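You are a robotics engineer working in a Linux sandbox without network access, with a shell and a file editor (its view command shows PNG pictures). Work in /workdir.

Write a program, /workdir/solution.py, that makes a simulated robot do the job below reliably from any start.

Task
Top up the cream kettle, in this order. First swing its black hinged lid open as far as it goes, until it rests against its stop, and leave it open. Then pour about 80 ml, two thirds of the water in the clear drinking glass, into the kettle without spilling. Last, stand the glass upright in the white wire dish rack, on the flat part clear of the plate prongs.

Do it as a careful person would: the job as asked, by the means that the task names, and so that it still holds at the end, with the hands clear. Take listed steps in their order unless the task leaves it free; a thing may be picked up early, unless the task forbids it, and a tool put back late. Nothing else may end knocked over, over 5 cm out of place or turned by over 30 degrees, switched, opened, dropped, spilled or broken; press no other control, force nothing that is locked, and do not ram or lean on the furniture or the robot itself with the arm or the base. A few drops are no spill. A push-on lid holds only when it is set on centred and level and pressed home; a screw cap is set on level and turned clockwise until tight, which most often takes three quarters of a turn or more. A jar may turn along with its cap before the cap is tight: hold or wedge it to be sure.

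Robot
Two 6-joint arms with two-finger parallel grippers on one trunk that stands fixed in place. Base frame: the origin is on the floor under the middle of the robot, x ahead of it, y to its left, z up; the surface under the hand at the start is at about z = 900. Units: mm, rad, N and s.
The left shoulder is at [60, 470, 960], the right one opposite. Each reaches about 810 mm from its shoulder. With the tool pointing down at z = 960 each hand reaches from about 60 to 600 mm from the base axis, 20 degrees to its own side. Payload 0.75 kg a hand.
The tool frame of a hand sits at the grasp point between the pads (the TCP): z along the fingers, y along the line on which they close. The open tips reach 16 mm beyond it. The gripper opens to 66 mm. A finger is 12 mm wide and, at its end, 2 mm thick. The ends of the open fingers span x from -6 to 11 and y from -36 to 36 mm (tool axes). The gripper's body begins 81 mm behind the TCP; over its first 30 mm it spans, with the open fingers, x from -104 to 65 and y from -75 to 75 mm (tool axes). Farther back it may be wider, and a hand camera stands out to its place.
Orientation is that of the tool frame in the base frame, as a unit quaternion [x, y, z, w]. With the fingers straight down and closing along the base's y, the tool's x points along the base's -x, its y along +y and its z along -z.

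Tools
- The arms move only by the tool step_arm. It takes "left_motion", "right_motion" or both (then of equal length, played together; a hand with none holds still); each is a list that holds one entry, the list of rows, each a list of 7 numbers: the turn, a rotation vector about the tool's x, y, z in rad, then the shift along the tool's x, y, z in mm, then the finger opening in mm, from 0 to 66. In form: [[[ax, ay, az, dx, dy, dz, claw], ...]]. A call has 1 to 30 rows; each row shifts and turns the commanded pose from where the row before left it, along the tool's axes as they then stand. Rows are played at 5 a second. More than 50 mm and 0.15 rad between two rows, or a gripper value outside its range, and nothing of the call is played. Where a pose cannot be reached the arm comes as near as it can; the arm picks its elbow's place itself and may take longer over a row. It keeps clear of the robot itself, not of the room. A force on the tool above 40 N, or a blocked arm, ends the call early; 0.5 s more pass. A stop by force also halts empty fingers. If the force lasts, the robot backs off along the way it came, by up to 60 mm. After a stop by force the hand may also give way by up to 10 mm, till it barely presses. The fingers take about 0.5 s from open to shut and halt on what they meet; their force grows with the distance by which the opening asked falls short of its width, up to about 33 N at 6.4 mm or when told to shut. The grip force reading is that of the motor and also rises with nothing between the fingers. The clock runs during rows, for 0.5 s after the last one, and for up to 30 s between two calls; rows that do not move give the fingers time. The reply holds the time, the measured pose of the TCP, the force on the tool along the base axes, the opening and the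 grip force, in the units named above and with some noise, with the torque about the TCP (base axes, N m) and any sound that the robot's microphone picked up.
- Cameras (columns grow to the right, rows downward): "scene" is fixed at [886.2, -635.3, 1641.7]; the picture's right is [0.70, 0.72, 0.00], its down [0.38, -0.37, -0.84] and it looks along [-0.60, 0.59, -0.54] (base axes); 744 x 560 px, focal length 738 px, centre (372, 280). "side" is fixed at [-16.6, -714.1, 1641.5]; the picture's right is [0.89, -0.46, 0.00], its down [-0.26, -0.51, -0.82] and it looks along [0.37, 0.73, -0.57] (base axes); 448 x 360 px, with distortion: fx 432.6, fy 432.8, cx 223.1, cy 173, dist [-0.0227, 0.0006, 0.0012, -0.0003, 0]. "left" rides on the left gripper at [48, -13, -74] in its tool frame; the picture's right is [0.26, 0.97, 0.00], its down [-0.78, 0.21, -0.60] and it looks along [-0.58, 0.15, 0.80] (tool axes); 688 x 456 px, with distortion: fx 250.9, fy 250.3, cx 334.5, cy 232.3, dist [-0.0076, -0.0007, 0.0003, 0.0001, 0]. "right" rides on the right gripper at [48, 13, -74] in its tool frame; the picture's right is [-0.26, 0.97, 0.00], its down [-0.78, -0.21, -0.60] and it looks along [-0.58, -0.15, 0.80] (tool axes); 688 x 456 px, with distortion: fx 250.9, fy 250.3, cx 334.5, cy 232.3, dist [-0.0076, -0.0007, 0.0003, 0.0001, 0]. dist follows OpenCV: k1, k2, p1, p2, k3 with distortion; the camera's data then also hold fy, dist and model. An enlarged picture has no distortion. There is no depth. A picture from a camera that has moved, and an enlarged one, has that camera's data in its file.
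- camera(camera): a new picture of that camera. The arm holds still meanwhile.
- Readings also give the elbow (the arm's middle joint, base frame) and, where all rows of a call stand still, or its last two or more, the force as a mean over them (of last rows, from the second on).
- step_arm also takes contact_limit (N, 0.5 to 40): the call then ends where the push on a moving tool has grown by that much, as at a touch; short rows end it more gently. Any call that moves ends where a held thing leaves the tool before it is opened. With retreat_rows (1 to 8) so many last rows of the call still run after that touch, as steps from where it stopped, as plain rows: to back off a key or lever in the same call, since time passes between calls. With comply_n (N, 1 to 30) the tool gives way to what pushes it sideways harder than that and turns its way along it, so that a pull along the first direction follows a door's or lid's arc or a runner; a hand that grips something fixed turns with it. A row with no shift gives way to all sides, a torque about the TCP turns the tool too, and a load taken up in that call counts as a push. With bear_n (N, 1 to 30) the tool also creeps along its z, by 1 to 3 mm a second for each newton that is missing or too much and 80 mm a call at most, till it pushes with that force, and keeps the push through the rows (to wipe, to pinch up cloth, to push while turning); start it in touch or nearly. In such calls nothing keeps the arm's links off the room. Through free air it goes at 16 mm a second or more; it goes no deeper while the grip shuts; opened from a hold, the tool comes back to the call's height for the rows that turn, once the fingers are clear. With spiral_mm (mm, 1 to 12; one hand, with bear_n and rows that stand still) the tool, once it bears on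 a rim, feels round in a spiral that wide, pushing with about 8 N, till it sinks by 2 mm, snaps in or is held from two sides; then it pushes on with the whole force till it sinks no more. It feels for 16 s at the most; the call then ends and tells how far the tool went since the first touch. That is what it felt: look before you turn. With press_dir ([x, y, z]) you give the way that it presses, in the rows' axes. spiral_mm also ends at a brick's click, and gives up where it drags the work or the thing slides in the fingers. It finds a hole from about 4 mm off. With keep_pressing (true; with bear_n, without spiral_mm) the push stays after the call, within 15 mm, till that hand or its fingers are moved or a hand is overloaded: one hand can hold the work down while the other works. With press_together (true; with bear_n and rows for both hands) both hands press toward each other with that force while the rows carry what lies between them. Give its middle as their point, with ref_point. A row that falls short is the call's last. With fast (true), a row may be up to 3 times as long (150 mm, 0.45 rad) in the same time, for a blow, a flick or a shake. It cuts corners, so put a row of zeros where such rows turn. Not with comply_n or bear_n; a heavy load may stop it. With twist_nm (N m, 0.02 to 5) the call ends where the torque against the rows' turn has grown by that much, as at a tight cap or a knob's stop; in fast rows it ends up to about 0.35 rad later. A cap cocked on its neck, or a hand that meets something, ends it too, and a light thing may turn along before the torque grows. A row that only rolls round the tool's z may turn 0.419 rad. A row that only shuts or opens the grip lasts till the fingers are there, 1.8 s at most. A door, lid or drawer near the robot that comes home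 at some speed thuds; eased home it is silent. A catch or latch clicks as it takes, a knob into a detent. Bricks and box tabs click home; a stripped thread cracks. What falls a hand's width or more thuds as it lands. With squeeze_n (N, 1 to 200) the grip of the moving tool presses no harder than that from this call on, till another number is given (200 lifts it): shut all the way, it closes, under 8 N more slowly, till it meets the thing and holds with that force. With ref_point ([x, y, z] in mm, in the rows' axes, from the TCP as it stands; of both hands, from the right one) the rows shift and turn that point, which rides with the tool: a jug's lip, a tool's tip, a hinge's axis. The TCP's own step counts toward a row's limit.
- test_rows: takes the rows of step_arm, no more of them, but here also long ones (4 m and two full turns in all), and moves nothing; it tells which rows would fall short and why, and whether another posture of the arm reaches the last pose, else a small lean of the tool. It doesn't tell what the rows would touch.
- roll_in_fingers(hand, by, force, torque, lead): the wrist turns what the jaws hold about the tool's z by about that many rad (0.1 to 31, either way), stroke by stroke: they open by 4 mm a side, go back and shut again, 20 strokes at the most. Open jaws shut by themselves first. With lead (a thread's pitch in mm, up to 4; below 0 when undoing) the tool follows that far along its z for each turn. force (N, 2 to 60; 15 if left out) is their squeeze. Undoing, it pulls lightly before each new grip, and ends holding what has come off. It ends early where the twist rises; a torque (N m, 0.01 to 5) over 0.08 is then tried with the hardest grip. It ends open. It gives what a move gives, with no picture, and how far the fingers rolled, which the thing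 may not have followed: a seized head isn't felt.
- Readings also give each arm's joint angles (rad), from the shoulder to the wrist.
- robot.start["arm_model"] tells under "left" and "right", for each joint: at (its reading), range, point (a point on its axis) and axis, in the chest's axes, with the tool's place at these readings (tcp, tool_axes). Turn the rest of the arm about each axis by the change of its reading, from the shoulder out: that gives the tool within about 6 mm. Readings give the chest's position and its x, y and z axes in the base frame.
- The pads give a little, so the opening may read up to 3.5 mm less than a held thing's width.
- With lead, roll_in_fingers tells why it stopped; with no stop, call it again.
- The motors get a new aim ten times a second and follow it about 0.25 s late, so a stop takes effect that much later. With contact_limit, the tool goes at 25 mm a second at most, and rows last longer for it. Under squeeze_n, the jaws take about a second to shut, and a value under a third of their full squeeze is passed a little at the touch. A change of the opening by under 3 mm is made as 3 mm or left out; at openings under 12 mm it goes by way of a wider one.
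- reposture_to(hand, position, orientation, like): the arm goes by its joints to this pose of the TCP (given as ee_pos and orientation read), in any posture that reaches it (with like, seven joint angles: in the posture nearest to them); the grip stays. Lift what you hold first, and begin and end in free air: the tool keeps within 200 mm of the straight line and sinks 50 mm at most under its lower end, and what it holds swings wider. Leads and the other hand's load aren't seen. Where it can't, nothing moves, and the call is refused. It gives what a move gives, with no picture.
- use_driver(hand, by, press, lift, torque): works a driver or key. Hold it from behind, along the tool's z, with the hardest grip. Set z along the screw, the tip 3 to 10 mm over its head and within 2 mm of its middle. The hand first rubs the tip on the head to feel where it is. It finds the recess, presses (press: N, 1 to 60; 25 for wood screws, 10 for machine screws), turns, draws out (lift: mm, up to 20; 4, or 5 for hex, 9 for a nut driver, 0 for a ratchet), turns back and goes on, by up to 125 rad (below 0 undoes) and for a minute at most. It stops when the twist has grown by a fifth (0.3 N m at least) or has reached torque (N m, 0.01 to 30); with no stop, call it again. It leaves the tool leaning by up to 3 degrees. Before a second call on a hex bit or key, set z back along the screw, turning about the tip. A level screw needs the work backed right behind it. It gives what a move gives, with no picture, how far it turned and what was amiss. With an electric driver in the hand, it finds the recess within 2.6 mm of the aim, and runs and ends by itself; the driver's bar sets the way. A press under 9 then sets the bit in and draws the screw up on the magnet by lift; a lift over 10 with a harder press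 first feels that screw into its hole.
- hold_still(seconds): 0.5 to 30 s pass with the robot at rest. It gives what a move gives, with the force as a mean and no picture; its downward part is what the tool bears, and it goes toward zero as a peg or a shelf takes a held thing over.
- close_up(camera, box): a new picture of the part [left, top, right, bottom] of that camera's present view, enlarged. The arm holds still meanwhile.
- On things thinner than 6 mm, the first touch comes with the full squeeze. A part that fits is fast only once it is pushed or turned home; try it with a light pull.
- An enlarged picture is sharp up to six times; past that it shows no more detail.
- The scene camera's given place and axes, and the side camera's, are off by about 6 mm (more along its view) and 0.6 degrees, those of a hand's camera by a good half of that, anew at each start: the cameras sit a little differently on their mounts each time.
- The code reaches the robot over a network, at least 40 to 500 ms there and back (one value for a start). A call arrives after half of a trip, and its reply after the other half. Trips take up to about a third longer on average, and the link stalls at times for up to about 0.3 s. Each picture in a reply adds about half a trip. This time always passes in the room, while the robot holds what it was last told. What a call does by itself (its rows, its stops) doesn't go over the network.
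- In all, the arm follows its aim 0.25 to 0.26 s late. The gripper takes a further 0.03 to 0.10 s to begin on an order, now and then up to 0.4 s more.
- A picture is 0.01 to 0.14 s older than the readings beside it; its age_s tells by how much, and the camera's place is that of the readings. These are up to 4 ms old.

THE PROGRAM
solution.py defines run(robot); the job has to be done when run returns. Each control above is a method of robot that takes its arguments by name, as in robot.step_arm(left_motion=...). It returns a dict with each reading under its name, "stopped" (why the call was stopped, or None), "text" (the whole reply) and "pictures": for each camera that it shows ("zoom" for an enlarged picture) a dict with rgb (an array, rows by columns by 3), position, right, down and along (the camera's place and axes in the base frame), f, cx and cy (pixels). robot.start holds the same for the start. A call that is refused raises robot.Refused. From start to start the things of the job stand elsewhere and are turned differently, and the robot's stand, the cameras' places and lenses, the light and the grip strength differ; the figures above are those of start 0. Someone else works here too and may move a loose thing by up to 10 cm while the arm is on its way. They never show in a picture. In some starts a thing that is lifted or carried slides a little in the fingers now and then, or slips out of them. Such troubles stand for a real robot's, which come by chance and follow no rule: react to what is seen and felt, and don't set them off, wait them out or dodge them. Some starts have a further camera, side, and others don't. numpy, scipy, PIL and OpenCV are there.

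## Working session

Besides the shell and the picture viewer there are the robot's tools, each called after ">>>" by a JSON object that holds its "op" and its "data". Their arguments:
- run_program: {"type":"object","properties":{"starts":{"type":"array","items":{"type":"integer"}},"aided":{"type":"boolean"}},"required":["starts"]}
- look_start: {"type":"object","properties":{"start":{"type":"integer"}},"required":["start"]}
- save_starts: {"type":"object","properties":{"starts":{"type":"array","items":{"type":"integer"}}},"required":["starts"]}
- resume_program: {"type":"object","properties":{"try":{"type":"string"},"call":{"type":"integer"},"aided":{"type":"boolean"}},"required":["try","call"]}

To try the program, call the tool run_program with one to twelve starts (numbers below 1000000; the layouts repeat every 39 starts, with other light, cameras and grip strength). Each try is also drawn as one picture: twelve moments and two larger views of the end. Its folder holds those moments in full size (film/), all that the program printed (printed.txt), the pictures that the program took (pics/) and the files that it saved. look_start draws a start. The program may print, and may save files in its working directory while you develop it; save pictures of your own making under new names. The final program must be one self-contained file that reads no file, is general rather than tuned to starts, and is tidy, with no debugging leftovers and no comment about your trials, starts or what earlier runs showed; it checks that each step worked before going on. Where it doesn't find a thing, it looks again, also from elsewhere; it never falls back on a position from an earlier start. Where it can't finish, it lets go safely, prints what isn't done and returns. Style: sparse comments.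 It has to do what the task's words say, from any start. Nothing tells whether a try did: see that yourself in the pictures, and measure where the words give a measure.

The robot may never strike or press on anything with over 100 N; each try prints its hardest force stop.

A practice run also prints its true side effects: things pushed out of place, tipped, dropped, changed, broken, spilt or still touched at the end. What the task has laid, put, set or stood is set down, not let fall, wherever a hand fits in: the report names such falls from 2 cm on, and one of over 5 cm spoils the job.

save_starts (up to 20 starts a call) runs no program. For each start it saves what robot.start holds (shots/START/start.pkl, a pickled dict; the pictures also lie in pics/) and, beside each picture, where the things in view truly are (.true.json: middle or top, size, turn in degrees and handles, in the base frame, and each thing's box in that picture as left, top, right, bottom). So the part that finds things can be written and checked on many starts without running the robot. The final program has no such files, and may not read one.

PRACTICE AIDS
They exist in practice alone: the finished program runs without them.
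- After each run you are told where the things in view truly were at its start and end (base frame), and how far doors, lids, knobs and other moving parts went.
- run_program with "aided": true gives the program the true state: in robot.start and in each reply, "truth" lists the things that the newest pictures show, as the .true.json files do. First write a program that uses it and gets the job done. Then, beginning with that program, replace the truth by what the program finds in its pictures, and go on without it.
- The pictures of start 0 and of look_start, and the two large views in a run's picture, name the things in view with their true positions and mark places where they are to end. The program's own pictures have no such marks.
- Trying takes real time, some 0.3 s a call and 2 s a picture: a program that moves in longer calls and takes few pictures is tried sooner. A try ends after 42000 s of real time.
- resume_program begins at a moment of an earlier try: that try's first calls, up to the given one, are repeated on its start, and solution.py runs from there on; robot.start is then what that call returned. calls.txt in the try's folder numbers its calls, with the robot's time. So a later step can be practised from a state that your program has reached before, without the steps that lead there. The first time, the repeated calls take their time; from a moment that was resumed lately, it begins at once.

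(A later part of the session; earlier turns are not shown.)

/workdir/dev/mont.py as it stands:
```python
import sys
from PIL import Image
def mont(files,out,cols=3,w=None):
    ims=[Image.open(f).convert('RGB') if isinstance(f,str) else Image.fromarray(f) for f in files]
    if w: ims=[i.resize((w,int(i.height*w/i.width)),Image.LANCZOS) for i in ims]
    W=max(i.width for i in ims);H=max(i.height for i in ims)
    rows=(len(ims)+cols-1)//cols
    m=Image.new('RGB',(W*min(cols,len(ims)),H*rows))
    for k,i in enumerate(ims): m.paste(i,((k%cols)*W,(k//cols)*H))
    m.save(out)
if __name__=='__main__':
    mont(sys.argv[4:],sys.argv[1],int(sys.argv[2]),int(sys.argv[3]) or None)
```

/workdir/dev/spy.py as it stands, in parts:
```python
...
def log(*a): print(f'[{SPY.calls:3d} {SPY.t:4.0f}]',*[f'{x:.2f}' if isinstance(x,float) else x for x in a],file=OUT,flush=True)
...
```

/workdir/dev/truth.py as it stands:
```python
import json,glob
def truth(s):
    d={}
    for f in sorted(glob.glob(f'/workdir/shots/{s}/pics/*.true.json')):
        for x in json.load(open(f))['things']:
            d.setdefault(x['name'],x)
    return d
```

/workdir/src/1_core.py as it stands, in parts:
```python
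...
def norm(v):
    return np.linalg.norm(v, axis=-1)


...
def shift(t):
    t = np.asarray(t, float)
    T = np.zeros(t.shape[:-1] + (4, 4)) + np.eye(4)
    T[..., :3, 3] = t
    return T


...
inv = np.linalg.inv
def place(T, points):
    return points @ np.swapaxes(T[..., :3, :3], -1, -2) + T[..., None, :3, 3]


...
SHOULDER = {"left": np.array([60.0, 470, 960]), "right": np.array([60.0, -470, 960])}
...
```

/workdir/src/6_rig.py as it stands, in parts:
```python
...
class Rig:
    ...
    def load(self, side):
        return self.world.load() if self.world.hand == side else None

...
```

>>> {"op": "run_program", "data": {"starts": [1,13,17,28,10,11,14,15,16,18,19,20], "aided": true}}

```text
start 1: the program ran to its end; ended at 344 s after 181 calls; force stops 0; side effects: none; picture: runs/018_start1/film.png
truly, at the start (base frame, mm): kettle lid middle [411.0, 17.0, 1099.0], turned to -0.0 degrees (shut 0.0, open 82.0); drinking glass middle [415.0, 157.0, 956.0], turned 78.0 degrees; kettle middle [410.0, -11.0, 998.0], turned -90.0 degrees; sponge middle [450.0, 605.0, 916.0]; dishwasher tablet middle [570.0, -470.0, 911.0], turned -83.0 degrees; dishwasher tablet middle [567.0, -432.0, 911.0], turned -86.0 degrees; tablet dish middle [570.0, -470.0, 917.0], turned -86.0 degrees; dishwasher tablet middle [573.0, -508.0, 911.0], turned -80.0 degrees; mug middle [565.0, -325.0, 947.0], turned -130.0 degrees; steel scourer middle [563.0, 606.0, 915.0]; dishwasher program dial middle [255.0, 340.0, 777.0], turned to 0.0 degrees (shut 0.0, open 240.0); washing-up liquid middle [665.0, 605.0, 1012.0], turned -15.0 degrees; carrot end middle [615.0, -665.0, 914.0], turned -80.0 degrees; carrot end middle [595.0, -700.0, 918.0], turned 50.0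 degrees; teaspoon middle [665.0, -510.0, 907.0], turned -82.0 degrees
truly, at the end (base frame, mm): kettle lid middle [405.0, -37.0, 1156.0], turned to 81.9 degrees (shut 0.0, open 82.0); drinking glass middle [614.0, 434.0, 984.0], turned 163.0 degrees; kettle middle [404.0, -15.0, 998.0], turned -90.0 degrees; sponge middle [450.0, 605.0, 916.0]; dishwasher tablet middle [570.0, -470.0, 911.0], turned -83.0 degrees; dishwasher tablet middle [567.0, -432.0, 911.0], turned -86.0 degrees; tablet dish middle [570.0, -470.0, 917.0], turned -86.0 degrees; dishwasher tablet middle [573.0, -508.0, 911.0], turned -80.0 degrees; steel scourer middle [563.0, 606.0, 915.0]; mug middle [565.0, -325.0, 947.0], turned -130.0 degrees; dishwasher program dial middle [255.0, 340.0, 777.0], turned to 0.0 degrees (shut 0.0, open 240.0); washing-up liquid middle [665.0, 605.0, 1012.0], turned -15.0 degrees; carrot end middle [615.0, -665.0, 914.0], turned -80.0 degrees; carrot end middle [595.0, -700.0, 918.0], turned 50.0 degrees
truly, parts that move: kettle lid turns from 0 (shut) to 82 (open) degrees: -0 at the start, -0 to 82 on the way, 81.9 at the end; dishwasher program dial turns from 0 (shut) to 240 (open) degrees: 0 at the start, 0 to 0 on the way, 0 at the end; kettle switch turns from 0 (shut) to 14 (open) degrees: -0 at the start, -0 to -0 on the way, 0 at the end; dishwasher start button slides from 0 (shut) to 2 (open) mm: -0 at the start, -0 to -0 on the way, -0 at the end; top kitchen unit drawer slides from 0 (shut) to 460 (open) mm: 0 at the start, 0 to 0 on the way, 0 at the end; soap pump slides from 0 (shut) to 13 (open) mm: -0 at the start, -0 to -0 on the way, -0 at the end
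Poured 73 of 125 ml.

start 13: the program ran to its end; ended at 377 s after 181 calls; force stops 0; side effects: none; picture: runs/018_start13/film.png
truly, at the start (base frame, mm): kettle lid middle [380.0, -117.0, 1099.0], turned to -0.0 degrees (shut 0.0, open 82.0); drinking glass middle [413.0, 177.0, 956.0], turned -135.0 degrees; kettle middle [352.0, -115.0, 998.0], turned 176.0 degrees; rack top [595.0, 110.0, 928.0], turned -90.0 degrees; sponge middle [450.0, 405.0, 916.0]; mug middle [565.0, -525.0, 947.0], turned -130.0 degrees; steel scourer middle [563.0, 406.0, 915.0]; dishwasher tablet middle [567.0, -632.0, 911.0], turned -86.0 degrees; washing-up liquid middle [665.0, 405.0, 1012.0], turned -15.0 degrees; dishwasher tablet middle [570.0, -670.0, 911.0], turned -83.0 degrees; tablet dish middle [570.0, -670.0, 917.0], turned -86.0 degrees; top kitchen unit drawer middle [484.0, -453.0, 772.0], slid to 0.0 (shut 0.0, open 460.0); dishwasher tablet middle [573.0, -708.0, 911.0], turned -80.0 degrees; dinner plate middle [642.0, -330.0, 912.0], turned -90.0 degrees
truly, at the end (base frame, mm): kettle lid middle [331.0, -116.0, 1156.0], turned to 81.8 degrees (shut 0.0, open 82.0); drinking glass middle [601.0, 209.0, 984.0], turned -103.0 degrees; kettle middle [353.0, -117.0, 998.0], turned 176.0 degrees; rack top [595.0, 110.0, 928.0], turned -90.0 degrees; sponge middle [450.0, 405.0, 916.0]; mug middle [565.0, -525.0, 947.0], turned -130.0 degrees; steel scourer middle [563.0, 406.0, 915.0]; dishwasher tablet middle [567.0, -632.0, 911.0], turned -86.0 degrees; washing-up liquid middle [665.0, 405.0, 1012.0], turned -15.0 degrees; dishwasher tablet middle [570.0, -670.0, 911.0], turned -83.0 degrees; tablet dish middle [570.0,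 -670.0, 917.0], turned -86.0 degrees; top kitchen unit drawer middle [484.0, -453.0, 772.0], slid to 0.0 (shut 0.0, open 460.0); dishwasher tablet middle [573.0, -708.0, 911.0], turned -80.0 degrees; dinner plate middle [642.0, -330.0, 912.0], turned -90.0 degrees
truly, parts that move: kettle lid turns from 0 (shut) to 82 (open) degrees: -0 at the start, -0 to 82 on the way, 81.8 at the end; top kitchen unit drawer slides from 0 (shut) to 460 (open) mm: 0 at the start, 0 to 0 on the way, 0 at the end; kettle switch turns from 0 (shut) to 14 (open) degrees: -0 at the start, -0 to -0 on the way, 0 at the end; dishwasher program dial turns from 0 (shut) to 240 (open) degrees: 0 at the start, 0 to 0 on the way, 0 at the end; soap pump slides from 0 (shut) to 13 (open) mm: -0 at the start, -0 to -0 on the way, -0 at the end
Poured 74 of 120 ml.

start 17: the program ran to its end; ended at 1322 s after 835 calls; force stops 0; side effects: spare glass tipped; spilled 28 ml or g; something was spilt; picture: runs/018_start17/film.png
truly, at the start (base frame, mm): kettle lid middle [425.0, -27.0, 1099.0], turned to -0.0 degrees (shut 0.0, open 82.0); drinking glass middle [418.0, 168.0, 956.0], turned -1.0 degrees; kettle middle [428.0, -55.0, 998.0], turned -83.0 degrees; rack top [695.0, 310.0, 928.0], turned -90.0 degrees; sponge middle [550.0, 605.0, 916.0]; dishwasher power button middle [364.0, 400.0, 771.0], slid to -0.0 (shut 0.0, open 2.0); dishwasher program dial middle [355.0, 340.0, 777.0], turned to 0.0 degrees (shut 0.0, open 240.0); dishwasher tablet middle [667.0, -432.0, 911.0], turned -86.0 degrees; dishwasher tablet middle [670.0, -470.0, 911.0], turned -83.0 degrees; tablet dish middle [670.0, -470.0, 917.0], turned -86.0 degrees; kettle switch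 middle [335.0, -91.0, 922.0], turned to -0.0 degrees (shut 0.0, open 14.0); dishwasher tablet middle [673.0, -508.0, 911.0], turned -80.0 degrees
truly, at the end (base frame, mm): kettle lid middle [430.0, -74.0, 1156.0], turned to 81.9 degrees (shut 0.0, open 82.0); drinking glass middle [514.0, 185.0, 930.0], turned -65.0 degrees; kettle middle [427.0, -52.0, 998.0], turned -82.0 degrees; rack top [695.0, 310.0, 928.0], turned -90.0 degrees; sponge middle [550.0, 605.0, 916.0]; dishwasher program dial middle [355.0, 340.0, 777.0], turned to 0.0 degrees (shut 0.0, open 240.0); dishwasher tablet middle [667.0, -432.0, 911.0], turned -86.0 degrees; dishwasher tablet middle [670.0, -470.0, 911.0], turned -83.0 degrees; tablet dish middle [670.0, -470.0, 917.0], turned -86.0 degrees; dishwasher tablet middle [673.0, -508.0, 911.0], turned -80.0 degrees; kettle switch middle [334.0, -90.0, 922.0], turned to 0.0 degrees (shut 0.0, open 14.0)
truly, parts that move: kettle lid turns from 0 (shut) to 82 (open) degrees: -0 at the start, -0 to 82 on the way, 81.9 at the end; dishwasher power button slides from 0 (shut) to 2 (open) mm: -0 at the start, -0 to -0 on the way, -0 at the end; dishwasher program dial turns from 0 (shut) to 240 (open) degrees: 0 at the start, 0 to 0 on the way, 0 at the end; kettle switch turns from 0 (shut) to 14 (open) degrees: -0 at the start, -0 to -0 on the way, 0 at the end; dishwasher start button slides from 0 (shut) to 2 (open) mm: -0 at the start, -0 to -0 on the way, -0 at the end; top kitchen unit drawer slides from 0 (shut) to 460 (open) mm: 0 at the start, 0 to 0 on the way, 0 at the end
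Poured 79 of 121 ml.
Setback: the left arm was stopped (stopped in row 9 (left hand): the held thing left the tool; the commanded pose is now the measured one)
Setback: could not pick up the glass
Setback: could not pick up the glass
Setback: could not pick up the glass
Setback: could not pick up the glass
Setback: could not pick up the glass
Not done: stand the glass in the rack

start 28: the program ran to its end; ended at 350 s after 174 calls; force stops 0; side effects: none; picture: runs/018_start28/film.png
truly, at the start (base frame, mm): kettle lid middle [418.0, -41.0, 1099.0], turned to -0.0 degrees (shut 0.0, open 82.0); drinking glass middle [456.0, 206.0, 956.0], turned -1.0 degrees; kettle middle [423.0, -13.0, 998.0], turned 82.0 degrees; rack top [695.0, 210.0, 928.0], turned -90.0 degrees; sponge middle [550.0, 505.0, 916.0]; dishwasher power button middle [364.0, 300.0, 771.0], slid to -0.0 (shut 0.0, open 2.0); mug middle [665.0, -425.0, 947.0], turned -130.0 degrees; steel scourer middle [663.0, 506.0, 915.0]; dishwasher tablet middle [667.0, -532.0, 911.0], turned -86.0 degrees; dishwasher program dial middle [355.0, 240.0, 777.0], turned to 0.0 degrees (shut 0.0, open 240.0)
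truly, at the end (base frame, mm): kettle lid middle [422.0, 6.0, 1156.0], turned to 81.9 degrees (shut 0.0, open 82.0); drinking glass middle [698.0, 339.0, 984.0], turned 18.0 degrees; kettle middle [420.0, -16.0, 998.0], turned 82.0 degrees; rack top [695.0, 210.0, 928.0], turned -90.0 degrees; sponge middle [550.0, 505.0, 916.0]; mug middle [665.0, -425.0, 947.0], turned -130.0 degrees; steel scourer middle [663.0, 506.0, 915.0]
truly, parts that move: kettle lid turns from 0 (shut) to 82 (open) degrees: -0 at the start, -0 to 82 on the way, 81.9 at the end; dishwasher power button slides from 0 (shut) to 2 (open) mm: -0 at the start, -0 to -0 on the way, -0 at the end; dishwasher program dial turns from 0 (shut) to 240 (open) degrees: 0 at the start, 0 to 0 on the way, 0 at the end; kettle switch turns from 0 (shut) to 14 (open) degrees: -0 at the start, -0 to -0 on the way, 0 at the end; dishwasher start button slides from 0 (shut) to 2 (open) mm: -0 at the start, -0 to -0 on the way, -0 at the end; top kitchen unit drawer slides from 0 (shut) to 460 (open) mm: 0 at the start, 0 to 0 on the way, 0 at the end; soap pump slides from 0 (shut) to 13 (open) mm: -0 at the start, -0 to -0 on the way, -0 at the end
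Poured 81 of 121 ml.

start 10: the program ran to its end; ended at 660 s after 471 calls; force stops 0; side effects: spare glass tipped; spilled 35 ml or g; something was spilt; picture: runs/018_start10/film.png
truly, at the start (base frame, mm): kettle lid middle [362.0, -89.0, 1099.0], turned to -0.0 degrees (shut 0.0, open 82.0); drinking glass middle [467.0, 189.0, 956.0], turned -91.0 degrees; kettle middle [366.0, -61.0, 998.0], turned 82.0 degrees; rack top [595.0, 310.0, 928.0], turned -90.0 degrees; sponge middle [450.0, 605.0, 916.0]; dishwasher tablet middle [567.0, -432.0, 911.0], turned -86.0 degrees; dishwasher tablet middle [570.0, -470.0, 911.0], turned -83.0 degrees; tablet dish middle [570.0, -470.0, 917.0], turned -86.0 degrees; dishwasher tablet middle [573.0, -508.0, 911.0], turned -80.0 degrees; mug middle [565.0, -325.0, 947.0], turned -130.0 degrees; steel scourer middle [563.0, 606.0, 915.0]; washing-up liquid middle [665.0, 605.0, 1012.0], turned -15.0 degrees; carrot end middle [615.0, -665.0, 914.0], turned -80.0 degrees; carrot end middle [595.0, -700.0, 918.0], turned 50.0 degrees; teaspoon middle [665.0, -510.0, 907.0], turned -82.0 degrees
truly, at the end (base frame, mm): kettle lid middle [370.0, -41.0, 1156.0], turned to 81.8 degrees (shut 0.0, open 82.0); drinking glass middle [455.0, 203.0, 930.0], turned -143.0 degrees; kettle middle [367.0, -63.0, 998.0], turned 80.0 degrees; rack top [595.0, 310.0, 928.0], turned -90.0 degrees; sponge middle [450.0, 605.0, 916.0]; dishwasher tablet middle [567.0, -432.0, 911.0], turned -86.0 degrees; dishwasher tablet middle [570.0, -470.0, 911.0], turned -83.0 degrees; tablet dish middle [570.0, -470.0, 917.0], turned -86.0 degrees; dishwasher tablet middle [573.0, -508.0, 911.0], turned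 -80.0 degrees; mug middle [565.0, -325.0, 947.0], turned -130.0 degrees; steel scourer middle [563.0, 606.0, 915.0]; washing-up liquid middle [665.0, 605.0, 1012.0], turned -15.0 degrees; carrot end middle [615.0, -665.0, 914.0], turned -80.0 degrees; carrot end middle [595.0, -700.0, 918.0], turned 50.0 degrees
truly, parts that move: kettle lid turns from 0 (shut) to 82 (open) degrees: -0 at the start, -0 to 82 on the way, 81.8 at the end; kettle switch turns from 0 (shut) to 14 (open) degrees: -0 at the start, -0 to -0 on the way, 0 at the end; dishwasher program dial turns from 0 (shut) to 240 (open) degrees: 0 at the start, 0 to 0 on the way, 0 at the end; top kitchen unit drawer slides from 0 (shut) to 460 (open) mm: 0 at the start, 0 to 0 on the way, 0 at the end; dishwasher power button slides from 0 (shut) to 2 (open) mm: -0 at the start, -0 to -0 on the way, -0 at the end
Poured 77 of 120 ml.
Setback: the left arm was stopped (stopped in row 8 (left hand): the held thing left the tool; the commanded pose is now the measured one)
Setback: could not find the glass
Setback: could not find the glass
Setback: could not find the glass
Setback: could not find the glass
Setback: could not find the glass
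Not done: stand the glass in the rack

start 11: the program ran to its end; ended at 311 s after 174 calls; force stops 0; side effects: none; picture: runs/018_start11/film.png
truly, at the start (base frame, mm): kettle lid middle [340.0, 67.0, 1099.0], turned to -0.0 degrees (shut 0.0, open 82.0); drinking glass middle [351.0, 310.0, 956.0], turned 172.0 degrees; kettle middle [354.0, 43.0, 998.0], turned -59.0 degrees; rack top [595.0, 310.0, 928.0], turned -90.0 degrees; sponge middle [450.0, 605.0, 916.0]; dishwasher tablet middle [567.0, -432.0, 911.0], turned -86.0 degrees; dishwasher tablet middle [570.0, -470.0, 911.0], turned -83.0 degrees; tablet dish middle [570.0, -470.0, 917.0], turned -86.0 degrees; dishwasher tablet middle [573.0, -508.0, 911.0], turned -80.0 degrees; mug middle [565.0, -325.0, 947.0], turned -130.0 degrees; steel scourer middle [563.0, 606.0, 915.0]; dishwasher program dial middle [255.0, 340.0, 777.0], turned to 0.0 degrees (shut 0.0, open 240.0); washing-up liquid middle [665.0, 605.0, 1012.0], turned -15.0 degrees; carrot end middle [615.0, -665.0, 914.0], turned -80.0 degrees; carrot end middle [595.0, -700.0, 918.0], turned 50.0 degrees
truly, at the end (base frame, mm): kettle lid middle [363.0, 25.0, 1156.0], turned to 81.9 degrees (shut 0.0, open 82.0); drinking glass middle [616.0, 436.0, 984.0], turned -123.0 degrees; kettle middle [352.0, 44.0, 998.0], turned -60.0 degrees; rack top [595.0, 310.0, 928.0], turned -90.0 degrees; sponge middle [450.0, 605.0, 916.0]; dishwasher tablet middle [570.0, -470.0, 911.0], turned -83.0 degrees; dishwasher tablet middle [567.0, -432.0, 911.0], turned -86.0 degrees; tablet dish middle [570.0, -470.0, 917.0], turned -86.0 degrees; dishwasher tablet middle [573.0, -508.0, 911.0], turned -80.0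 degrees; steel scourer middle [563.0, 606.0, 915.0]; mug middle [565.0, -325.0, 947.0], turned -130.0 degrees; dishwasher program dial middle [255.0, 340.0, 777.0], turned to 0.0 degrees (shut 0.0, open 240.0); washing-up liquid middle [665.0, 605.0, 1012.0], turned -15.0 degrees; carrot end middle [615.0, -665.0, 914.0], turned -80.0 degrees; carrot end middle [595.0, -700.0, 918.0], turned 50.0 degrees
truly, parts that move: kettle lid turns from 0 (shut) to 82 (open) degrees: -0 at the start, -0 to 82 on the way, 81.9 at the end; dishwasher program dial turns from 0 (shut) to 240 (open) degrees: 0 at the start, 0 to 0 on the way, 0 at the end; kettle switch turns from 0 (shut) to 14 (open) degrees: -0 at the start, -0 to -0 on the way, 0 at the end; dishwasher power button slides from 0 (shut) to 2 (open) mm: -0 at the start, -0 to -0 on the way, -0 at the end; top kitchen unit drawer slides from 0 (shut) to 460 (open) mm: 0 at the start, 0 to 0 on the way, 0 at the end; soap pump slides from 0 (shut) to 13 (open) mm: -0 at the start, -0 to -0 on the way, -0 at the end
Poured 75 of 120 ml.

start 14: the program ran to its end; ended at 322 s after 164 calls; force stops 0; side effects: none; picture: runs/018_start14/film.png
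truly, at the start (base frame, mm): kettle lid middle [377.0, 10.0, 1099.0], turned to -0.0 degrees (shut 0.0, open 82.0); drinking glass middle [274.0, 250.0, 956.0], turned -10.0 degrees; kettle middle [369.0, 37.0, 998.0], turned 108.0 degrees; rack top [595.0, 310.0, 928.0], turned -90.0 degrees; sponge middle [450.0, 605.0, 916.0]; dishwasher tablet middle [567.0, -432.0, 911.0], turned -86.0 degrees; dishwasher tablet middle [570.0, -470.0, 911.0], turned -83.0 degrees; tablet dish middle [570.0, -470.0, 917.0], turned -86.0 degrees; dishwasher tablet middle [573.0, -508.0, 911.0], turned -80.0 degrees; mug middle [565.0, -325.0, 947.0], turned -130.0 degrees; steel scourer middle [563.0, 606.0, 915.0]; dishwasher program dial middle [255.0, 340.0, 777.0], turned to 0.0 degrees (shut 0.0, open 240.0); washing-up liquid middle [665.0, 605.0, 1012.0], turned -15.0 degrees; carrot end middle [615.0, -665.0, 914.0], turned -80.0 degrees; carrot end middle [595.0, -700.0, 918.0], turned 50.0 degrees
truly, at the end (base frame, mm): kettle lid middle [361.0, 58.0, 1156.0], turned to 81.8 degrees (shut 0.0, open 82.0); drinking glass middle [621.0, 441.0, 984.0], turned 62.0 degrees; kettle middle [368.0, 37.0, 998.0], turned 108.0 degrees; rack top [595.0, 310.0, 928.0], turned -90.0 degrees; sponge middle [450.0, 605.0, 916.0]; dishwasher tablet middle [567.0, -432.0, 911.0], turned -86.0 degrees; dishwasher tablet middle [570.0, -470.0, 911.0], turned -83.0 degrees; tablet dish middle [570.0, -470.0, 917.0], turned -86.0 degrees; dishwasher tablet middle [573.0, -508.0, 911.0], turned -80.0 degrees; steel scourer middle [563.0, 606.0, 915.0]; mug middle [565.0, -325.0, 947.0], turned -130.0 degrees; dishwasher program dial middle [255.0, 340.0, 777.0], turned to 0.0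 degrees (shut 0.0, open 240.0); washing-up liquid middle [665.0, 605.0, 1012.0], turned -15.0 degrees; carrot end middle [615.0, -665.0, 914.0], turned -80.0 degrees
truly, parts that move: kettle lid turns from 0 (shut) to 82 (open) degrees: -0 at the start, -0 to 82 on the way, 81.8 at the end; dishwasher program dial turns from 0 (shut) to 240 (open) degrees: 0 at the start, 0 to 0 on the way, 0 at the end; kettle switch turns from 0 (shut) to 14 (open) degrees: -0 at the start, -0 to -0 on the way, 0 at the end; dishwasher start button slides from 0 (shut) to 2 (open) mm: -0 at the start, -0 to -0 on the way, -0 at the end; soap pump slides from 0 (shut) to 13 (open) mm: -0 at the start, -0 to -0 on the way, -0 at the end
Poured 84 of 120 ml.

start 15: the program ran to its end; ended at 377 s after 166 calls; force stops 0; side effects: none; picture: runs/018_start15/film.png
truly, at the start (base frame, mm): kettle lid middle [334.0, 56.0, 1099.0], turned to -0.0 degrees (shut 0.0, open 82.0); drinking glass middle [416.0, 328.0, 956.0], turned 95.0 degrees; kettle middle [355.0, 37.0, 998.0], turned -41.0 degrees; rack top [595.0, 310.0, 928.0], turned -90.0 degrees; sponge middle [450.0, 605.0, 916.0]; dishwasher tablet middle [570.0, -470.0, 911.0], turned -83.0 degrees; dishwasher tablet middle [567.0, -432.0, 911.0], turned -86.0 degrees; tablet dish middle [570.0, -470.0, 917.0], turned -86.0 degrees; dishwasher tablet middle [573.0, -508.0, 911.0], turned -80.0 degrees; mug middle [565.0, -325.0, 947.0], turned -130.0 degrees; steel scourer middle [563.0, 606.0, 915.0]; dishwasher program dial middle [255.0, 340.0, 777.0], turned to 0.0 degrees (shut 0.0, open 240.0); washing-up liquid middle [665.0, 605.0, 1012.0], turned -15.0 degrees; carrot end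 middle [615.0, -665.0, 914.0], turned -80.0 degrees; carrot end middle [595.0, -700.0, 918.0], turned 50.0 degrees; teaspoon middle [665.0, -510.0, 907.0], turned -82.0 degrees
truly, at the end (base frame, mm): kettle lid middle [372.0, 24.0, 1156.0], turned to 81.9 degrees (shut 0.0, open 82.0); drinking glass middle [620.0, 441.0, 984.0], turned -68.0 degrees; kettle middle [355.0, 38.0, 998.0], turned -42.0 degrees; rack top [595.0, 310.0, 928.0], turned -90.0 degrees; sponge middle [450.0, 605.0, 916.0]; dishwasher tablet middle [570.0, -470.0, 911.0], turned -83.0 degrees; dishwasher tablet middle [567.0, -432.0, 911.0], turned -86.0 degrees; tablet dish middle [570.0, -470.0, 917.0], turned -86.0 degrees; dishwasher tablet middle [573.0, -508.0, 911.0], turned -80.0 degrees; steel scourer middle [563.0, 606.0, 915.0]; mug middle [565.0, -325.0, 947.0], turned -130.0 degrees; dishwasher program dial middle [255.0, 340.0, 777.0], turned to 0.0 degrees (shut 0.0, open 240.0); washing-up liquid middle [665.0, 605.0, 1012.0], turned -15.0 degrees; carrot end middle [615.0, -665.0, 914.0], turned -80.0 degrees; carrot end middle [595.0, -700.0, 918.0], turned 50.0 degrees
truly, parts that move: kettle lid turns from 0 (shut) to 82 (open) degrees: -0 at the start, -0 to 82 on the way, 81.9 at the end; dishwasher program dial turns from 0 (shut) to 240 (open) degrees: 0 at the start, 0 to 0 on the way, 0 at the end; kettle switch turns from 0 (shut) to 14 (open) degrees: -0 at the start, -0 to -0 on the way, 0 at the end; top kitchen unit drawer slides from 0 (shut) to 460 (open) mm: 0 at the start, 0 to 0 on the way, 0 at the end; dishwasher start button slides from 0 (shut) to 2 (open) mm: -0 at the start, -0 to -0 on the way, -0 at the end; soap pump slides from 0 (shut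) to 13 (open) mm: -0 at the start, -0 to -0 on the way, -0 at the end
Poured 74 of 119 ml.

start 16: the program ran to its end; ended at 393 s after 190 calls; force stops 0; side effects: none; picture: runs/018_start16/film.png
truly, at the start (base frame, mm): kettle lid middle [404.0, -122.0, 1099.0], turned to -0.0 degrees (shut 0.0, open 82.0); drinking glass middle [454.0, 125.0, 956.0], turned 114.0 degrees; kettle middle [403.0, -150.0, 998.0], turned -92.0 degrees; rack top [595.0, 260.0, 928.0], turned -90.0 degrees; sponge middle [450.0, 555.0, 916.0]; dishwasher tablet middle [567.0, -482.0, 911.0], turned -86.0 degrees; mug middle [565.0, -375.0, 947.0], turned -130.0 degrees; steel scourer middle [563.0, 556.0, 915.0]; dishwasher tablet middle [570.0, -520.0, 911.0], turned -83.0 degrees; tablet dish middle [570.0, -520.0, 917.0], turned -86.0 degrees; dishwasher tablet middle [573.0, -558.0, 911.0], turned -80.0 degrees; kettle switch middle [306.0, -172.0, 922.0], turned to -0.0 degrees (shut 0.0, open 14.0); washing-up liquid middle [665.0, 555.0, 1012.0], turned -15.0 degrees; dishwasher program dial middle [255.0, 290.0, 777.0], turned to 0.0 degrees (shut 0.0, open 240.0)
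truly, at the end (base frame, mm): kettle lid middle [350.0, -148.0, 1156.0], turned to 81.8 degrees (shut 0.0, open 82.0); drinking glass middle [618.0, 359.0, 984.0], turned 102.0 degrees; kettle middle [350.0, -126.0, 998.0], turned -92.0 degrees; rack top [595.0, 260.0, 928.0], turned -90.0 degrees; sponge middle [450.0, 555.0, 916.0]; dishwasher tablet middle [567.0, -482.0, 911.0], turned -86.0 degrees; mug middle [565.0, -375.0, 947.0], turned -130.0 degrees; dishwasher tablet middle [570.0, -520.0, 911.0], turned -83.0 degrees; steel scourer middle [563.0, 556.0, 915.0]; tablet dish middle [570.0, -520.0, 917.0], turned -86.0 degrees; dishwasher tablet middle [573.0, -558.0, 911.0], turned -80.0 degrees; kettle switch middle [252.0, -148.0, 922.0], turned to 0.0 degrees (shut 0.0, open 14.0); washing-up liquid middle [665.0, 555.0, 1012.0], turned -15.0 degrees; dishwasher program dial middle [255.0, 290.0, 777.0], turned to 0.0 degrees (shut 0.0, open 240.0)
truly, parts that move: kettle lid turns from 0 (shut) to 82 (open) degrees: -0 at the start, -0 to 82 on the way, 81.8 at the end; kettle switch turns from 0 (shut) to 14 (open) degrees: -0 at the start, -0 to -0 on the way, 0 at the end; dishwasher program dial turns from 0 (shut) to 240 (open) degrees: 0 at the start, 0 to 0 on the way, 0 at the end; top kitchen unit drawer slides from 0 (shut) to 460 (open) mm: 0 at the start, 0 to 0 on the way, 0 at the end; soap pump slides from 0 (shut) to 13 (open) mm: -0 at the start, -0 to -0 on the way, -0 at the end
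Poured 77 of 121 ml.

start 18: the program ran to its end; ended at 2033 s after 958 calls; force stops 0; side effects: none; picture: runs/018_start18/film.png
truly, at the start (base frame, mm): kettle lid middle [321.0, -22.0, 1099.0], turned to -0.0 degrees (shut 0.0, open 82.0); drinking glass middle [429.0, 360.0, 956.0], turned -153.0 degrees; kettle middle [318.0, 6.0, 998.0], turned 97.0 degrees; rack top [595.0, 310.0, 928.0], turned -90.0 degrees; sponge middle [450.0, 605.0, 916.0]; dishwasher tablet middle [567.0, -432.0, 911.0], turned -86.0 degrees; dishwasher tablet middle [570.0, -470.0, 911.0], turned -83.0 degrees; tablet dish middle [570.0, -470.0, 917.0], turned -86.0 degrees; dishwasher tablet middle [573.0, -508.0, 911.0], turned -80.0 degrees; mug middle [565.0, -325.0, 947.0], turned -130.0 degrees; steel scourer middle [563.0, 606.0, 915.0]; dishwasher program dial middle [255.0, 340.0, 777.0], turned to 0.0 degrees (shut 0.0, open 240.0); washing-up liquid middle [665.0, 605.0, 1012.0], turned -15.0 degrees; carrot end middle [615.0, -665.0, 914.0], turned -80.0 degrees
truly, at the end (base frame, mm): kettle lid middle [313.0, 29.0, 1156.0], turned to 81.8 degrees (shut 0.0, open 82.0); drinking glass middle [429.0, 360.0, 956.0], turned -153.0 degrees; kettle middle [316.0, 7.0, 998.0], turned 97.0 degrees; rack top [595.0, 310.0, 928.0], turned -90.0 degrees; sponge middle [450.0, 605.0, 916.0]; dishwasher tablet middle [567.0, -432.0, 911.0], turned -86.0 degrees; dishwasher tablet middle [570.0, -470.0, 911.0], turned -83.0 degrees; tablet dish middle [570.0, -470.0, 917.0], turned -86.0 degrees; dishwasher tablet middle [573.0, -508.0, 911.0], turned -80.0 degrees; mug middle [565.0, -325.0, 947.0], turned -130.0 degrees; steel scourer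 middle [563.0, 606.0, 915.0]; dishwasher program dial middle [255.0, 340.0, 777.0], turned to 0.0 degrees (shut 0.0, open 240.0); washing-up liquid middle [665.0, 605.0, 1012.0], turned -15.0 degrees; carrot end middle [615.0, -665.0, 914.0], turned -80.0 degrees
truly, parts that move: kettle lid turns from 0 (shut) to 82 (open) degrees: -0 at the start, -0 to 82 on the way, 81.8 at the end; dishwasher program dial turns from 0 (shut) to 240 (open) degrees: 0 at the start, 0 to 0 on the way, 0 at the end; kettle switch turns from 0 (shut) to 14 (open) degrees: -0 at the start, -0 to -0 on the way, 0 at the end; dishwasher power button slides from 0 (shut) to 2 (open) mm: -0 at the start, -0 to -0 on the way, -0 at the end; dishwasher start button slides from 0 (shut) to 2 (open) mm: -0 at the start, -0 to -0 on the way, -0 at the end; top kitchen unit drawer slides from 0 (shut) to 460 (open) mm: 0 at the start, 0 to 0 on the way, 0 at the end
Setback: could not pick up the glass
Setback: could not pick up the glass
Setback: could not pick up the glass
Setback: could not pick up the glass
Setback: could not pick up the glass
Setback: could not pick up the glass
Not done: pour the water; stand the glass in the rack

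start 19: the program ran to its end; ended at 407 s after 187 calls; force stops 0; side effects: none; picture: runs/018_start19/film.png
truly, at the start (base frame, mm): kettle lid middle [323.0, -141.0, 1099.0], turned to -0.0 degrees (shut 0.0, open 82.0); drinking glass middle [329.0, 87.0, 956.0], turned 78.0 degrees; kettle middle [331.0, -114.0, 998.0], turned 73.0 degrees; rack top [595.0, 210.0, 928.0], turned -90.0 degrees; sponge middle [450.0, 505.0, 916.0]; mug middle [565.0, -425.0, 947.0], turned -130.0 degrees; steel scourer middle [563.0, 506.0, 915.0]; dishwasher tablet middle [567.0, -532.0, 911.0], turned -86.0 degrees; dishwasher tablet middle [570.0, -570.0, 911.0], turned -83.0 degrees; tablet dish middle [570.0, -570.0, 917.0], turned -86.0 degrees; dishwasher tablet middle [573.0, -608.0, 911.0], turned -80.0 degrees; washing-up liquid middle [665.0, 505.0, 1012.0], turned -15.0 degrees; dishwasher power button middle [264.0, 300.0, 771.0], slid to -0.0 (shut 0.0, open 2.0); kettle switch middle [431.0, -120.0, 922.0], turned to -0.0 degrees (shut 0.0, open 14.0); top kitchen unit drawer middle [484.0, -353.0, 772.0], slid to 0.0 (shut 0.0, open 460.0); dishwasher program dial middle [255.0, 240.0, 777.0], turned to 0.0 degrees (shut 0.0, open 240.0)
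truly, at the end (base frame, mm): kettle lid middle [335.0, -92.0, 1156.0], turned to 81.8 degrees (shut 0.0, open 82.0); drinking glass middle [619.0, 309.0, 984.0], turned 75.0 degrees; kettle middle [329.0, -113.0, 998.0], turned 73.0 degrees; rack top [595.0, 210.0, 928.0], turned -90.0 degrees; sponge middle [450.0, 505.0, 916.0]; mug middle [565.0, -425.0, 947.0], turned -130.0 degrees; steel scourer middle [563.0, 506.0, 915.0]; dishwasher tablet middle [567.0, -532.0, 911.0], turned -86.0 degrees; dishwasher tablet middle [570.0, -570.0, 911.0], turned -83.0 degrees; tablet dish middle [570.0, -570.0, 917.0], turned -86.0 degrees; dishwasher tablet middle [573.0, -608.0, 911.0], turned -80.0 degrees; washing-up liquid middle [665.0, 505.0, 1012.0], turned -15.0 degrees; dishwasher power button middle [264.0, 300.0, 771.0], slid to -0.0 (shut 0.0, open 2.0); kettle switch middle [428.0, -118.0, 922.0], turned to 0.0 degrees (shut 0.0, open 14.0); top kitchen unit drawer middle [484.0, -353.0, 772.0], slid to 0.0 (shut 0.0, open 460.0); dishwasher program dial middle [255.0, 240.0, 777.0], turned to 0.0 degrees (shut 0.0, open 240.0)
truly, parts that move: kettle lid turns from 0 (shut) to 82 (open) degrees: -0 at the start, -0 to 82 on the way, 81.8 at the end; dishwasher power button slides from 0 (shut) to 2 (open) mm: -0 at the start, -0 to -0 on the way, -0 at the end; kettle switch turns from 0 (shut) to 14 (open) degrees: -0 at the start, -0 to -0 on the way, 0 at the end; top kitchen unit drawer slides from 0 (shut) to 460 (open) mm: 0 at the start, 0 to 0 on the way, 0 at the end; dishwasher program dial turns from 0 (shut) to 240 (open) degrees: 0 at the start, 0 to 0 on the way, 0 at the end; dishwasher start button slides from 0 (shut) to 2 (open) mm: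 -0 at the start, -0 to -0 on the way, -0 at the end; soap pump slides from 0 (shut) to 13 (open) mm: -0 at the start, -0 to -0 on the way, -0 at the end
Poured 86 of 121 ml.

start 20: the program ran to its end; ended at 389 s after 200 calls; force stops 0; side effects: none; picture: runs/018_start20/film.png
truly, at the start (base frame, mm): kettle lid middle [422.0, -42.0, 1099.0], turned to -0.0 degrees (shut 0.0, open 82.0); drinking glass middle [430.0, 232.0, 956.0], turned 111.0 degrees; kettle middle [425.0, -70.0, 998.0], turned -83.0 degrees; rack top [645.0, 260.0, 928.0], turned -90.0 degrees; sponge middle [500.0, 555.0, 916.0]; dishwasher tablet middle [617.0, -482.0, 911.0], turned -86.0 degrees; mug middle [615.0, -375.0, 947.0], turned -130.0 degrees; steel scourer middle [613.0, 556.0, 915.0]; dishwasher tablet middle [620.0, -520.0, 911.0], turned -83.0 degrees; tablet dish middle [620.0, -520.0, 917.0], turned -86.0 degrees; dishwasher tablet middle [623.0, -558.0, 911.0], turned -80.0 degrees; dishwasher program dial middle [305.0, 290.0, 777.0], turned to 0.0 degrees (shut 0.0, open 240.0); kettle switch middle [331.0, -105.0, 922.0], turned to -0.0 degrees (shut 0.0, open 14.0)
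truly, at the end (base frame, mm): kettle lid middle [426.0, -90.0, 1156.0], turned to 82.0 degrees (shut 0.0, open 82.0); drinking glass middle [648.0, 359.0, 984.0], turned 52.0 degrees; kettle middle [423.0, -68.0, 998.0], turned -82.0 degrees; rack top [645.0, 260.0, 928.0], turned -90.0 degrees; sponge middle [500.0, 555.0, 916.0]; dishwasher tablet middle [617.0, -482.0, 911.0], turned -86.0 degrees; mug middle [615.0, -375.0, 947.0], turned -130.0 degrees; steel scourer middle [613.0, 556.0, 915.0]; dishwasher tablet middle [620.0, -520.0, 911.0], turned -83.0 degrees; tablet dish middle [620.0, -520.0, 917.0], turned -86.0 degrees; dishwasher tablet middle [623.0, -558.0, 911.0], turned -80.0 degrees; kettle switch middle [330.0, -105.0, 922.0], turned to 0.0 degrees (shut 0.0, open 14.0)
truly, parts that move: kettle lid turns from 0 (shut) to 82 (open) degrees: -0 at the start, -0 to 82 on the way, 82 at the end; dishwasher program dial turns from 0 (shut) to 240 (open) degrees: 0 at the start, 0 to 0 on the way, 0 at the end; kettle switch turns from 0 (shut) to 14 (open) degrees: -0 at the start, -0 to -0 on the way, 0 at the end; dishwasher start button slides from 0 (shut) to 2 (open) mm: -0 at the start, -0 to -0 on the way, -0 at the end; soap pump slides from 0 (shut) to 13 (open) mm: -0 at the start, -0 to -0 on the way, -0 at the end
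Poured 68 of 119 ml.
Setback: the left arm was stopped (stopped in row 10 (left hand): the held thing left the tool; the commanded pose is now the measured one)
```

```bash
cd /workdir
for s in 10 17 20; do echo == $s; n=$(grep -n "REPLY.*left the tool" runs/018_start$s/log.txt | head -1 | cut -d: -f1); sed -n "$((n-9)),$((n+5))p" runs/018_start$s/log.txt | cut -c1-260; done
```

```text
== 10
[173  304]   settle left 3 [-0.   0.2 -0.2 -0.2  0.1  0.3] [ 0.2 -0.1  0.4 -0.2 -0.1  0.4] [0.6 0.9 1.5 0.4 1.3 0.3]
[174  304]   see 67 left still_there rack 0.55 glass 0.64 fingers 0.91
[178  312] grip left -> 57.60 cpu 0 K [ 2. -2.] 0 lid 81.80 82 G [ 2.5 -3.7] [402.0, 260.0, 956.0] 0
2.15[-1. -0. -0.] 1.98[-1. -0. -0.] 1.88[ 3. -0. -0.] 1.59[ 9.  0. -2.] [182  314] check_hold left -> 1.44 cpu 2 K [ 2. -2.] 0 lid 81.80 82 H [ 3.1 -2.5 -0.2] tilt 0 0.50 [0.5 0.5] [-1.3 -0.3 -0.4]
[182  314] lift left -> True cpu 2 K [ 2. -2.] 0 lid 81.80 82 H [ 3.1 -2.5 -0.2] tilt 0 0.50 [0.5 0.5] [-1.3 -0.3 -0.4]
[183  314]   see 71 left still_there rack 0.38
[184  314]   see 72 scene* <genexpr> kettle 0.79 lid 0.80
[184  314] take left -> None cpu 7 K [ 2. -2.] 0 lid 81.80 82 H [ 2.1 -1.6 -2. ] tilt 0 0.50 [0.5 0.6] [-1.3 -0.3 -0.4]
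[184  314] fetch rack -> left cpu 10 K [ 2. -2.] 0 lid 81.80 82 H [ 2.1 -1.6 -2. ] tilt 0 0.50 [0.5 0.6] [-1.3 -0.3 -0.4]
[185  321] REPLY stopped in row 8 (left hand): the held thing left the tool; the commanded pose is now the measured one
[185  321] rack_glass TROUBLE the left arm was stopped (stopped in row 8 (left hand): the held thing left the tool; the commanded pose is now the measured one)
[186  322] resync left -> None cpu 0
[187  323] grip left -> 0.00 cpu 0 K [ 2. -2.] 0 lid 81.80 82 H [-51.4  51.3 141.5] tilt 85 0.60 [0.5 0.6] [-1.3 -0.3 -0.4]
[190  329] grip left -> 65.90 cpu 0 K [ 2. -2.] 0 lid 81.80 82 G [-50.9  50.8] [455.0, 203.0, 930.0] 85
[190  329] drop_hold left -> None cpu 0 K [ 2. -2.] 0 lid 81.80 82 G [-50.9  50.8] [455.0, 203.0, 930.0] 85
== 17
[134  266]   see 54 left still_there rack 0.78 kettle 0.81 glass 0.54 fingers 0.99
[136  271]   see 55 left still_there rack 0.69 kettle 0.85 glass 0.45 fingers 0.98
[140  278]   see 56 left still_there rack 0.63 kettle 0.83 glass 0.36 fingers 0.96
[144  286] grip left -> 58.30 cpu 0 K [ 0. -3.] -1 lid 81.90 81 G [-0.5 -3.2] [423.0, 176.0, 957.0] 0
1.89[ 0.  0. -0.] 1.75[ 1.  0. -0.] 1.71[-3. -1. -3.] 1.48[ 2.  0. -1.] [148  289] check_hold left -> 0.52 cpu 2 K [ 1. -3.] -1 lid 81.90 81 H [-0.9 -1.5 -1.6] tilt 0 0.40 [-0.2  0.4] [ 0.3  0.2 -0.4]
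[148  289] lift left -> True cpu 2 K [ 1. -3.] -1 lid 81.90 81 H [-0.9 -1.5 -1.6] tilt 0 0.40 [-0.2  0.4] [ 0.3  0.2 -0.4]
[149  289]   see 60 left still_there rack 0.53 kettle 0.81
[149  289] take left -> None cpu 3 K [ 1. -3.] -1 lid 81.90 81 H [-0.7 -1.3 -2.8] tilt 0 0.40 [-0.3  0.4] [ 0.3  0.2 -0.4]
[149  289] fetch rack -> left cpu 4 K [ 1. -3.] -1 lid 81.90 81 H [-0.7 -1.3 -2.8] tilt 0 0.40 [-0.3  0.4] [ 0.3  0.2 -0.4]
[150  296] REPLY stopped in row 9 (left hand): the held thing left the tool; the commanded pose is now the measured one
[150  296] rack_glass TROUBLE the left arm was stopped (stopped in row 9 (left hand): the held thing left the tool; the commanded pose is now the measured one)
[151  296] resync left -> None cpu 0
[152  298] grip left -> 0.00 cpu 0 K [ 1. -3.] -1 lid 81.90 81 H [-90.  -10.9 157.3] tilt 85 0.40 [-0.3  0.4] [ 0.3  0.2 -0.4]
[155  305] grip left -> 66.00 cpu 0 K [ 1. -3.] -1 lid 81.90 81 G [-88.3 -10.5] [514.0, 185.0, 930.0] 85
[155  305] drop_hold left -> None cpu 0 K [ 1. -3.] -1 lid 81.90 81 G [-88.3 -10.5] [514.0, 185.0, 930.0] 85
== 20
[132  271] grip_options left rack -> [25, 44, 28, 41, 39, 33, 20, 37, 31] cpu 2
[134  276]   see 49 left inspect_glass rack 0.80 kettle 0.84 glass 0.56 fingers 0.95
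[136  276]   see 50 left* inspect_glass glass 0.70
[136  276]   see 51 scene* inspect_glass glass 0.55
[137  276] bare_spots -> 4 cpu 0
[138  276]   see 53 left still_there rack 0.79 kettle 0.86 glass 0.55 fingers 0.95
[140  281]   see 54 left still_there rack 0.71 kettle 0.79 glass 0.59 fingers 0.89
[143  286]   see 55 left still_there rack 0.57 kettle 0.82 glass 0.60 fingers 0.89
[146  293] grip left -> 58.00 cpu 0 K [-1.  2.] -1 lid 82.00 82 G [-2.3  2.9] [432.0, 228.0, 956.0] 0
[147  296] REPLY stopped in row 10 (left hand): the held thing left the tool; the commanded pose is now the measured one
[147  296] lift TROUBLE the left arm was stopped (stopped in row 10 (left hand): the held thing left the tool; the commanded pose is now the measured one)
[147  296] take TROUBLE the left arm was stopped (stopped in row 10 (left hand): the held thing left the tool; the commanded pose is now the measured one)
[147  296] fetch TROUBLE the left arm was stopped (stopped in row 10 (left hand): the held thing left the tool; the commanded pose is now the measured one)
[147  296] rack_glass TROUBLE the left arm was stopped (stopped in row 10 (left hand): the held thing left the tool; the commanded pose is now the measured one)
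[148  297] resync left -> None cpu 0
```

```bash
cd /workdir/dev; cat > slip.py <<'E'
from S import *
for f in sorted(sum([glob.glob(f'/workdir/runs/{a}_*/log.pkl') for a in sys.argv[1:]],[])):
    L=pickle.load(open(f,'rb'))[0]; out=[]
    for side in SHOULDER:
        prev=None; lastg=None
        for e in L:
            c,k,kw,d,g=e[:5]; cmd,trim,slack,p,o,F,w=d[side]
            if g is None: continue
            fresh=g is not lastg; lastg=g
            T=shift(p);T[:3,:3]=Rotation.from_quat(o).as_matrix()
            rel=place(inv(T),np.array([g['centre']]))[0]
            if 52<w<61 and norm(rel)<70:
                if prev is None: out.append(f'\n   {side[0]}{c} pitch{np.degrees(np.arcsin(-T[2,2])):.0f} h{p[2]-g["centre"][2]+56:.0f} w{w}')
                elif fresh and norm(rel-prev)>4.5: out.append(f'[{c} {(rel-prev).round()} z{g["centre"][2]-956:.0f} t{g["tilt"]} w{w}]')
                if fresh or prev is None: prev=rel
            elif prev is not None:
                if w<52: out.append(f'LOST {c}')
                prev=None
    print(f.split('/')[-2],*out)
E
python slip.py 017 018 | tr -d '\n' | sed 's/01[78]_start/\n&/g; s/   */ | /g'
```

```text
017_start1
017_start13
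017_start17 | l95 pitch30 h66 w56.5 [96 [22. | 0. 16.] z6 t1 w58.1] | l126 pitch30 h64 w56.1 [134 [-2. -4. -3.] z156 t1 w56.1] [139 [-7. | 0. -4.] z187 t42 w56.1] [147 [ 8. -0. | 3.] z155 t4 w55.4] [148 [2. 3. 3.] z197 t3 w55.4] [149 [ 4. -2. -6.] z45 t8 w53.9] | l184 pitch56 h88 w57.9
017_start23 | l157 pitch49 h91 w58.1 [164 [-5. | 1. -4.] z45 t1 w58.1] [165 [ 1. -1. -5.] z46 t2 w58.1] | l262 pitch58 h83 w58.5 [269 [-3. -4. -1.] z196 t6 w58.5] [270 [-3. | 0. -4.] z154 t16 w58.5] | r200 pitch21 h59 w56.2 [208 [5. 3. 4.] z315 t2 w55.5]
017_start28 | l82 pitch15 h66 w56.0 [106 [-4. -3. | 1.] z47 t0 w56.0] | l141 pitch53 h94 w57.6
017_start3 | l136 pitch13 h72 w55.9 [143 [-1. -5. -1.] z315 t1 w55.9] [144 [-1. | 1. -7.] z306 t1 w55.2] [159 [6. 1. 5.] z261 t0 w55.2] [160 [6. 3. 2.] z40 t0 w55.2] | l196 pitch61 h77 w58.5
017_start4 | l161 pitch60 h80 w58.4 | r96 pitch24 h60 w56.0 [105 [-4. | 3. -2.] z335 t1 w56.0] [121 [ 4. -3. | 4.] z304 t1 w56.0]
017_start6 | l89 pitch15 h63 w56.4 [96 [-5. | 5. | 0.] z303 t1 w56.4] [103 [ 9. -1. | 2.] z209 t43 w56.4] [110 [-10. | 1. | -4.] z184 t1 w56.4] [113 [ 5. -6. | 0.] z45 t1 w56.4] | l152 pitch61 h77 w57.6 [160 [ 3. -1. | 5.] z157 t15 w57.6]
018_start1 | l92 pitch34 h52 w56.0 [99 [-5. -6. -0.] z246 t1 w56.0] [100 [ 4. | 4. -3.] z155 t2 w55.2] [105 [ 4. -4. | 3.] z190 t39 w55.2] [113 [-4. | 5. -4.] z157 t1 w55.2] [114 [-2. -4. | 1.] z246 t1 w55.2] [115 [ 5. | 4. -1.] z44 t1 w55.2] | l151 pitch61 h75 w58.8 [158 [9. 5. 6.] z149 t15 w57.2]
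018_start10 | l87 pitch12 h74 w56.2 [94 [-3. -5. -2.] z260 t2 w55.4] [95 [-2. -6. -4.] z255 t3 w54.7] [109 [ 9. | 5. -1.] z204 t0 w54.7] [110 [5. 8. 3.] z46 t0 w54.7] | l148 pitch63 h72 w58.7 [149 [ 8. -1. 11.] z18 t1 w58.0] | l178 pitch63 h73 w57.6 LOST 185
018_start11 | l88 pitch31 h61 w55.7 [95 [4. 3. 0.] z145 t1 w55.7] | l146 pitch58 h84 w57.4 [153 [-2. -6. -3.] z158 t16 w57.4]
018_start13 | l87 pitch15 h64 w56.0 [94 [ 5. -1. | 1.] z317 t0 w56.0] [95 [ 2. | 4. -4.] z313 t0 w56.0] [96 [-5. -5. -3.] z164 t1 w56.0] [102 [11. -1. -2.] z203 t42 w55.3] [110 [-7. | 1. -2.] z162 t1 w55.3] [111 [4. 4. 3.] z311 t0 w55.3] [112 [-1. -2. | 5.] z312 t1 w55.2] [113 [-6. | 0. | 0.] z46 t1 w55.2] | l154 pitch54 h93 w58.3
018_start14 | l79 pitch16 h62 w55.1 [85 [-6. -7. -1.] z337 t1 w55.1] [86 [13. -4. | 2.] z364 t0 w55.1] [87 [5. 6. 3.] z159 t1 w54.8] [92 [-5. | 2. -2.] z199 t42 w54.8] [99 [ 4. -2. | 2.] z166 t2 w53.9] [100 [-5. -6. -4.] z395 t1 w53.9] [101 [-11. | 3. | -4.] z335 t2 w53.9] [102 [ 6. | 7. -0.] z38 t2 w53.9] [107 [9. 1. 1.] z0 t0 w53.6] | l138 pitch61 h77 w57.7 [145 [ 5. | 1. -0.] z197 t7 w57.4] [146 [7. 5. 9.] z148 t15 w57.1]
018_start15 | l77 pitch32 h59 w56.1 [84 [ 4. -2. -4.] z229 t6 w54.3] [85 [ 5. -2. | 0.] z139 t7 w54.3] | l135 pitch60 h78 w57.4
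018_start16 | l99 pitch23 h66 w56.1 [107 [-4. | 1. -8.] z241 t0 w56.1] [108 [-3. | 1. -4.] z151 t1 w56.1] [114 [ 7. -2. | 4.] z191 t43 w56.1] [122 [-6. | 2. -3.] z153 t1 w56.1] [123 [ 2. -2. | 4.] z245 t1 w56.1] [124 [ 5. -0. | 6.] z245 t2 w56.1] | l162 pitch60 h77 w57.3
018_start17 | l86 pitch30 h66 w56.3 [98 [-8. | 1. -4.] z178 t43 w56.3] [104 [ 8. -0. | 3.] z144 t2 w56.3] | l144 pitch49 h92 w58.3 LOST 150
018_start18
018_start19 | l158 pitch60 h83 w57.5 | r94 pitch32 h53 w56.4
018_start20 | l88 pitch34 h53 w56.2 [95 [ 6. | 5. -4.] z193 t5 w54.4] [96 [ 9. -2. | 2.] z152 t8 w54.4] [101 [-1. | 4. -3.] z183 t38 w54.2] [109 [-5. | 0. -3.] z151 t2 w54.2] | l146 pitch54 h91 w58.0 LOST 147 | l173 pitch54 h91 w58.7
018_start28 | l85 pitch15 h65 w55.8 | l146 pitch46 h99 w57.6
```

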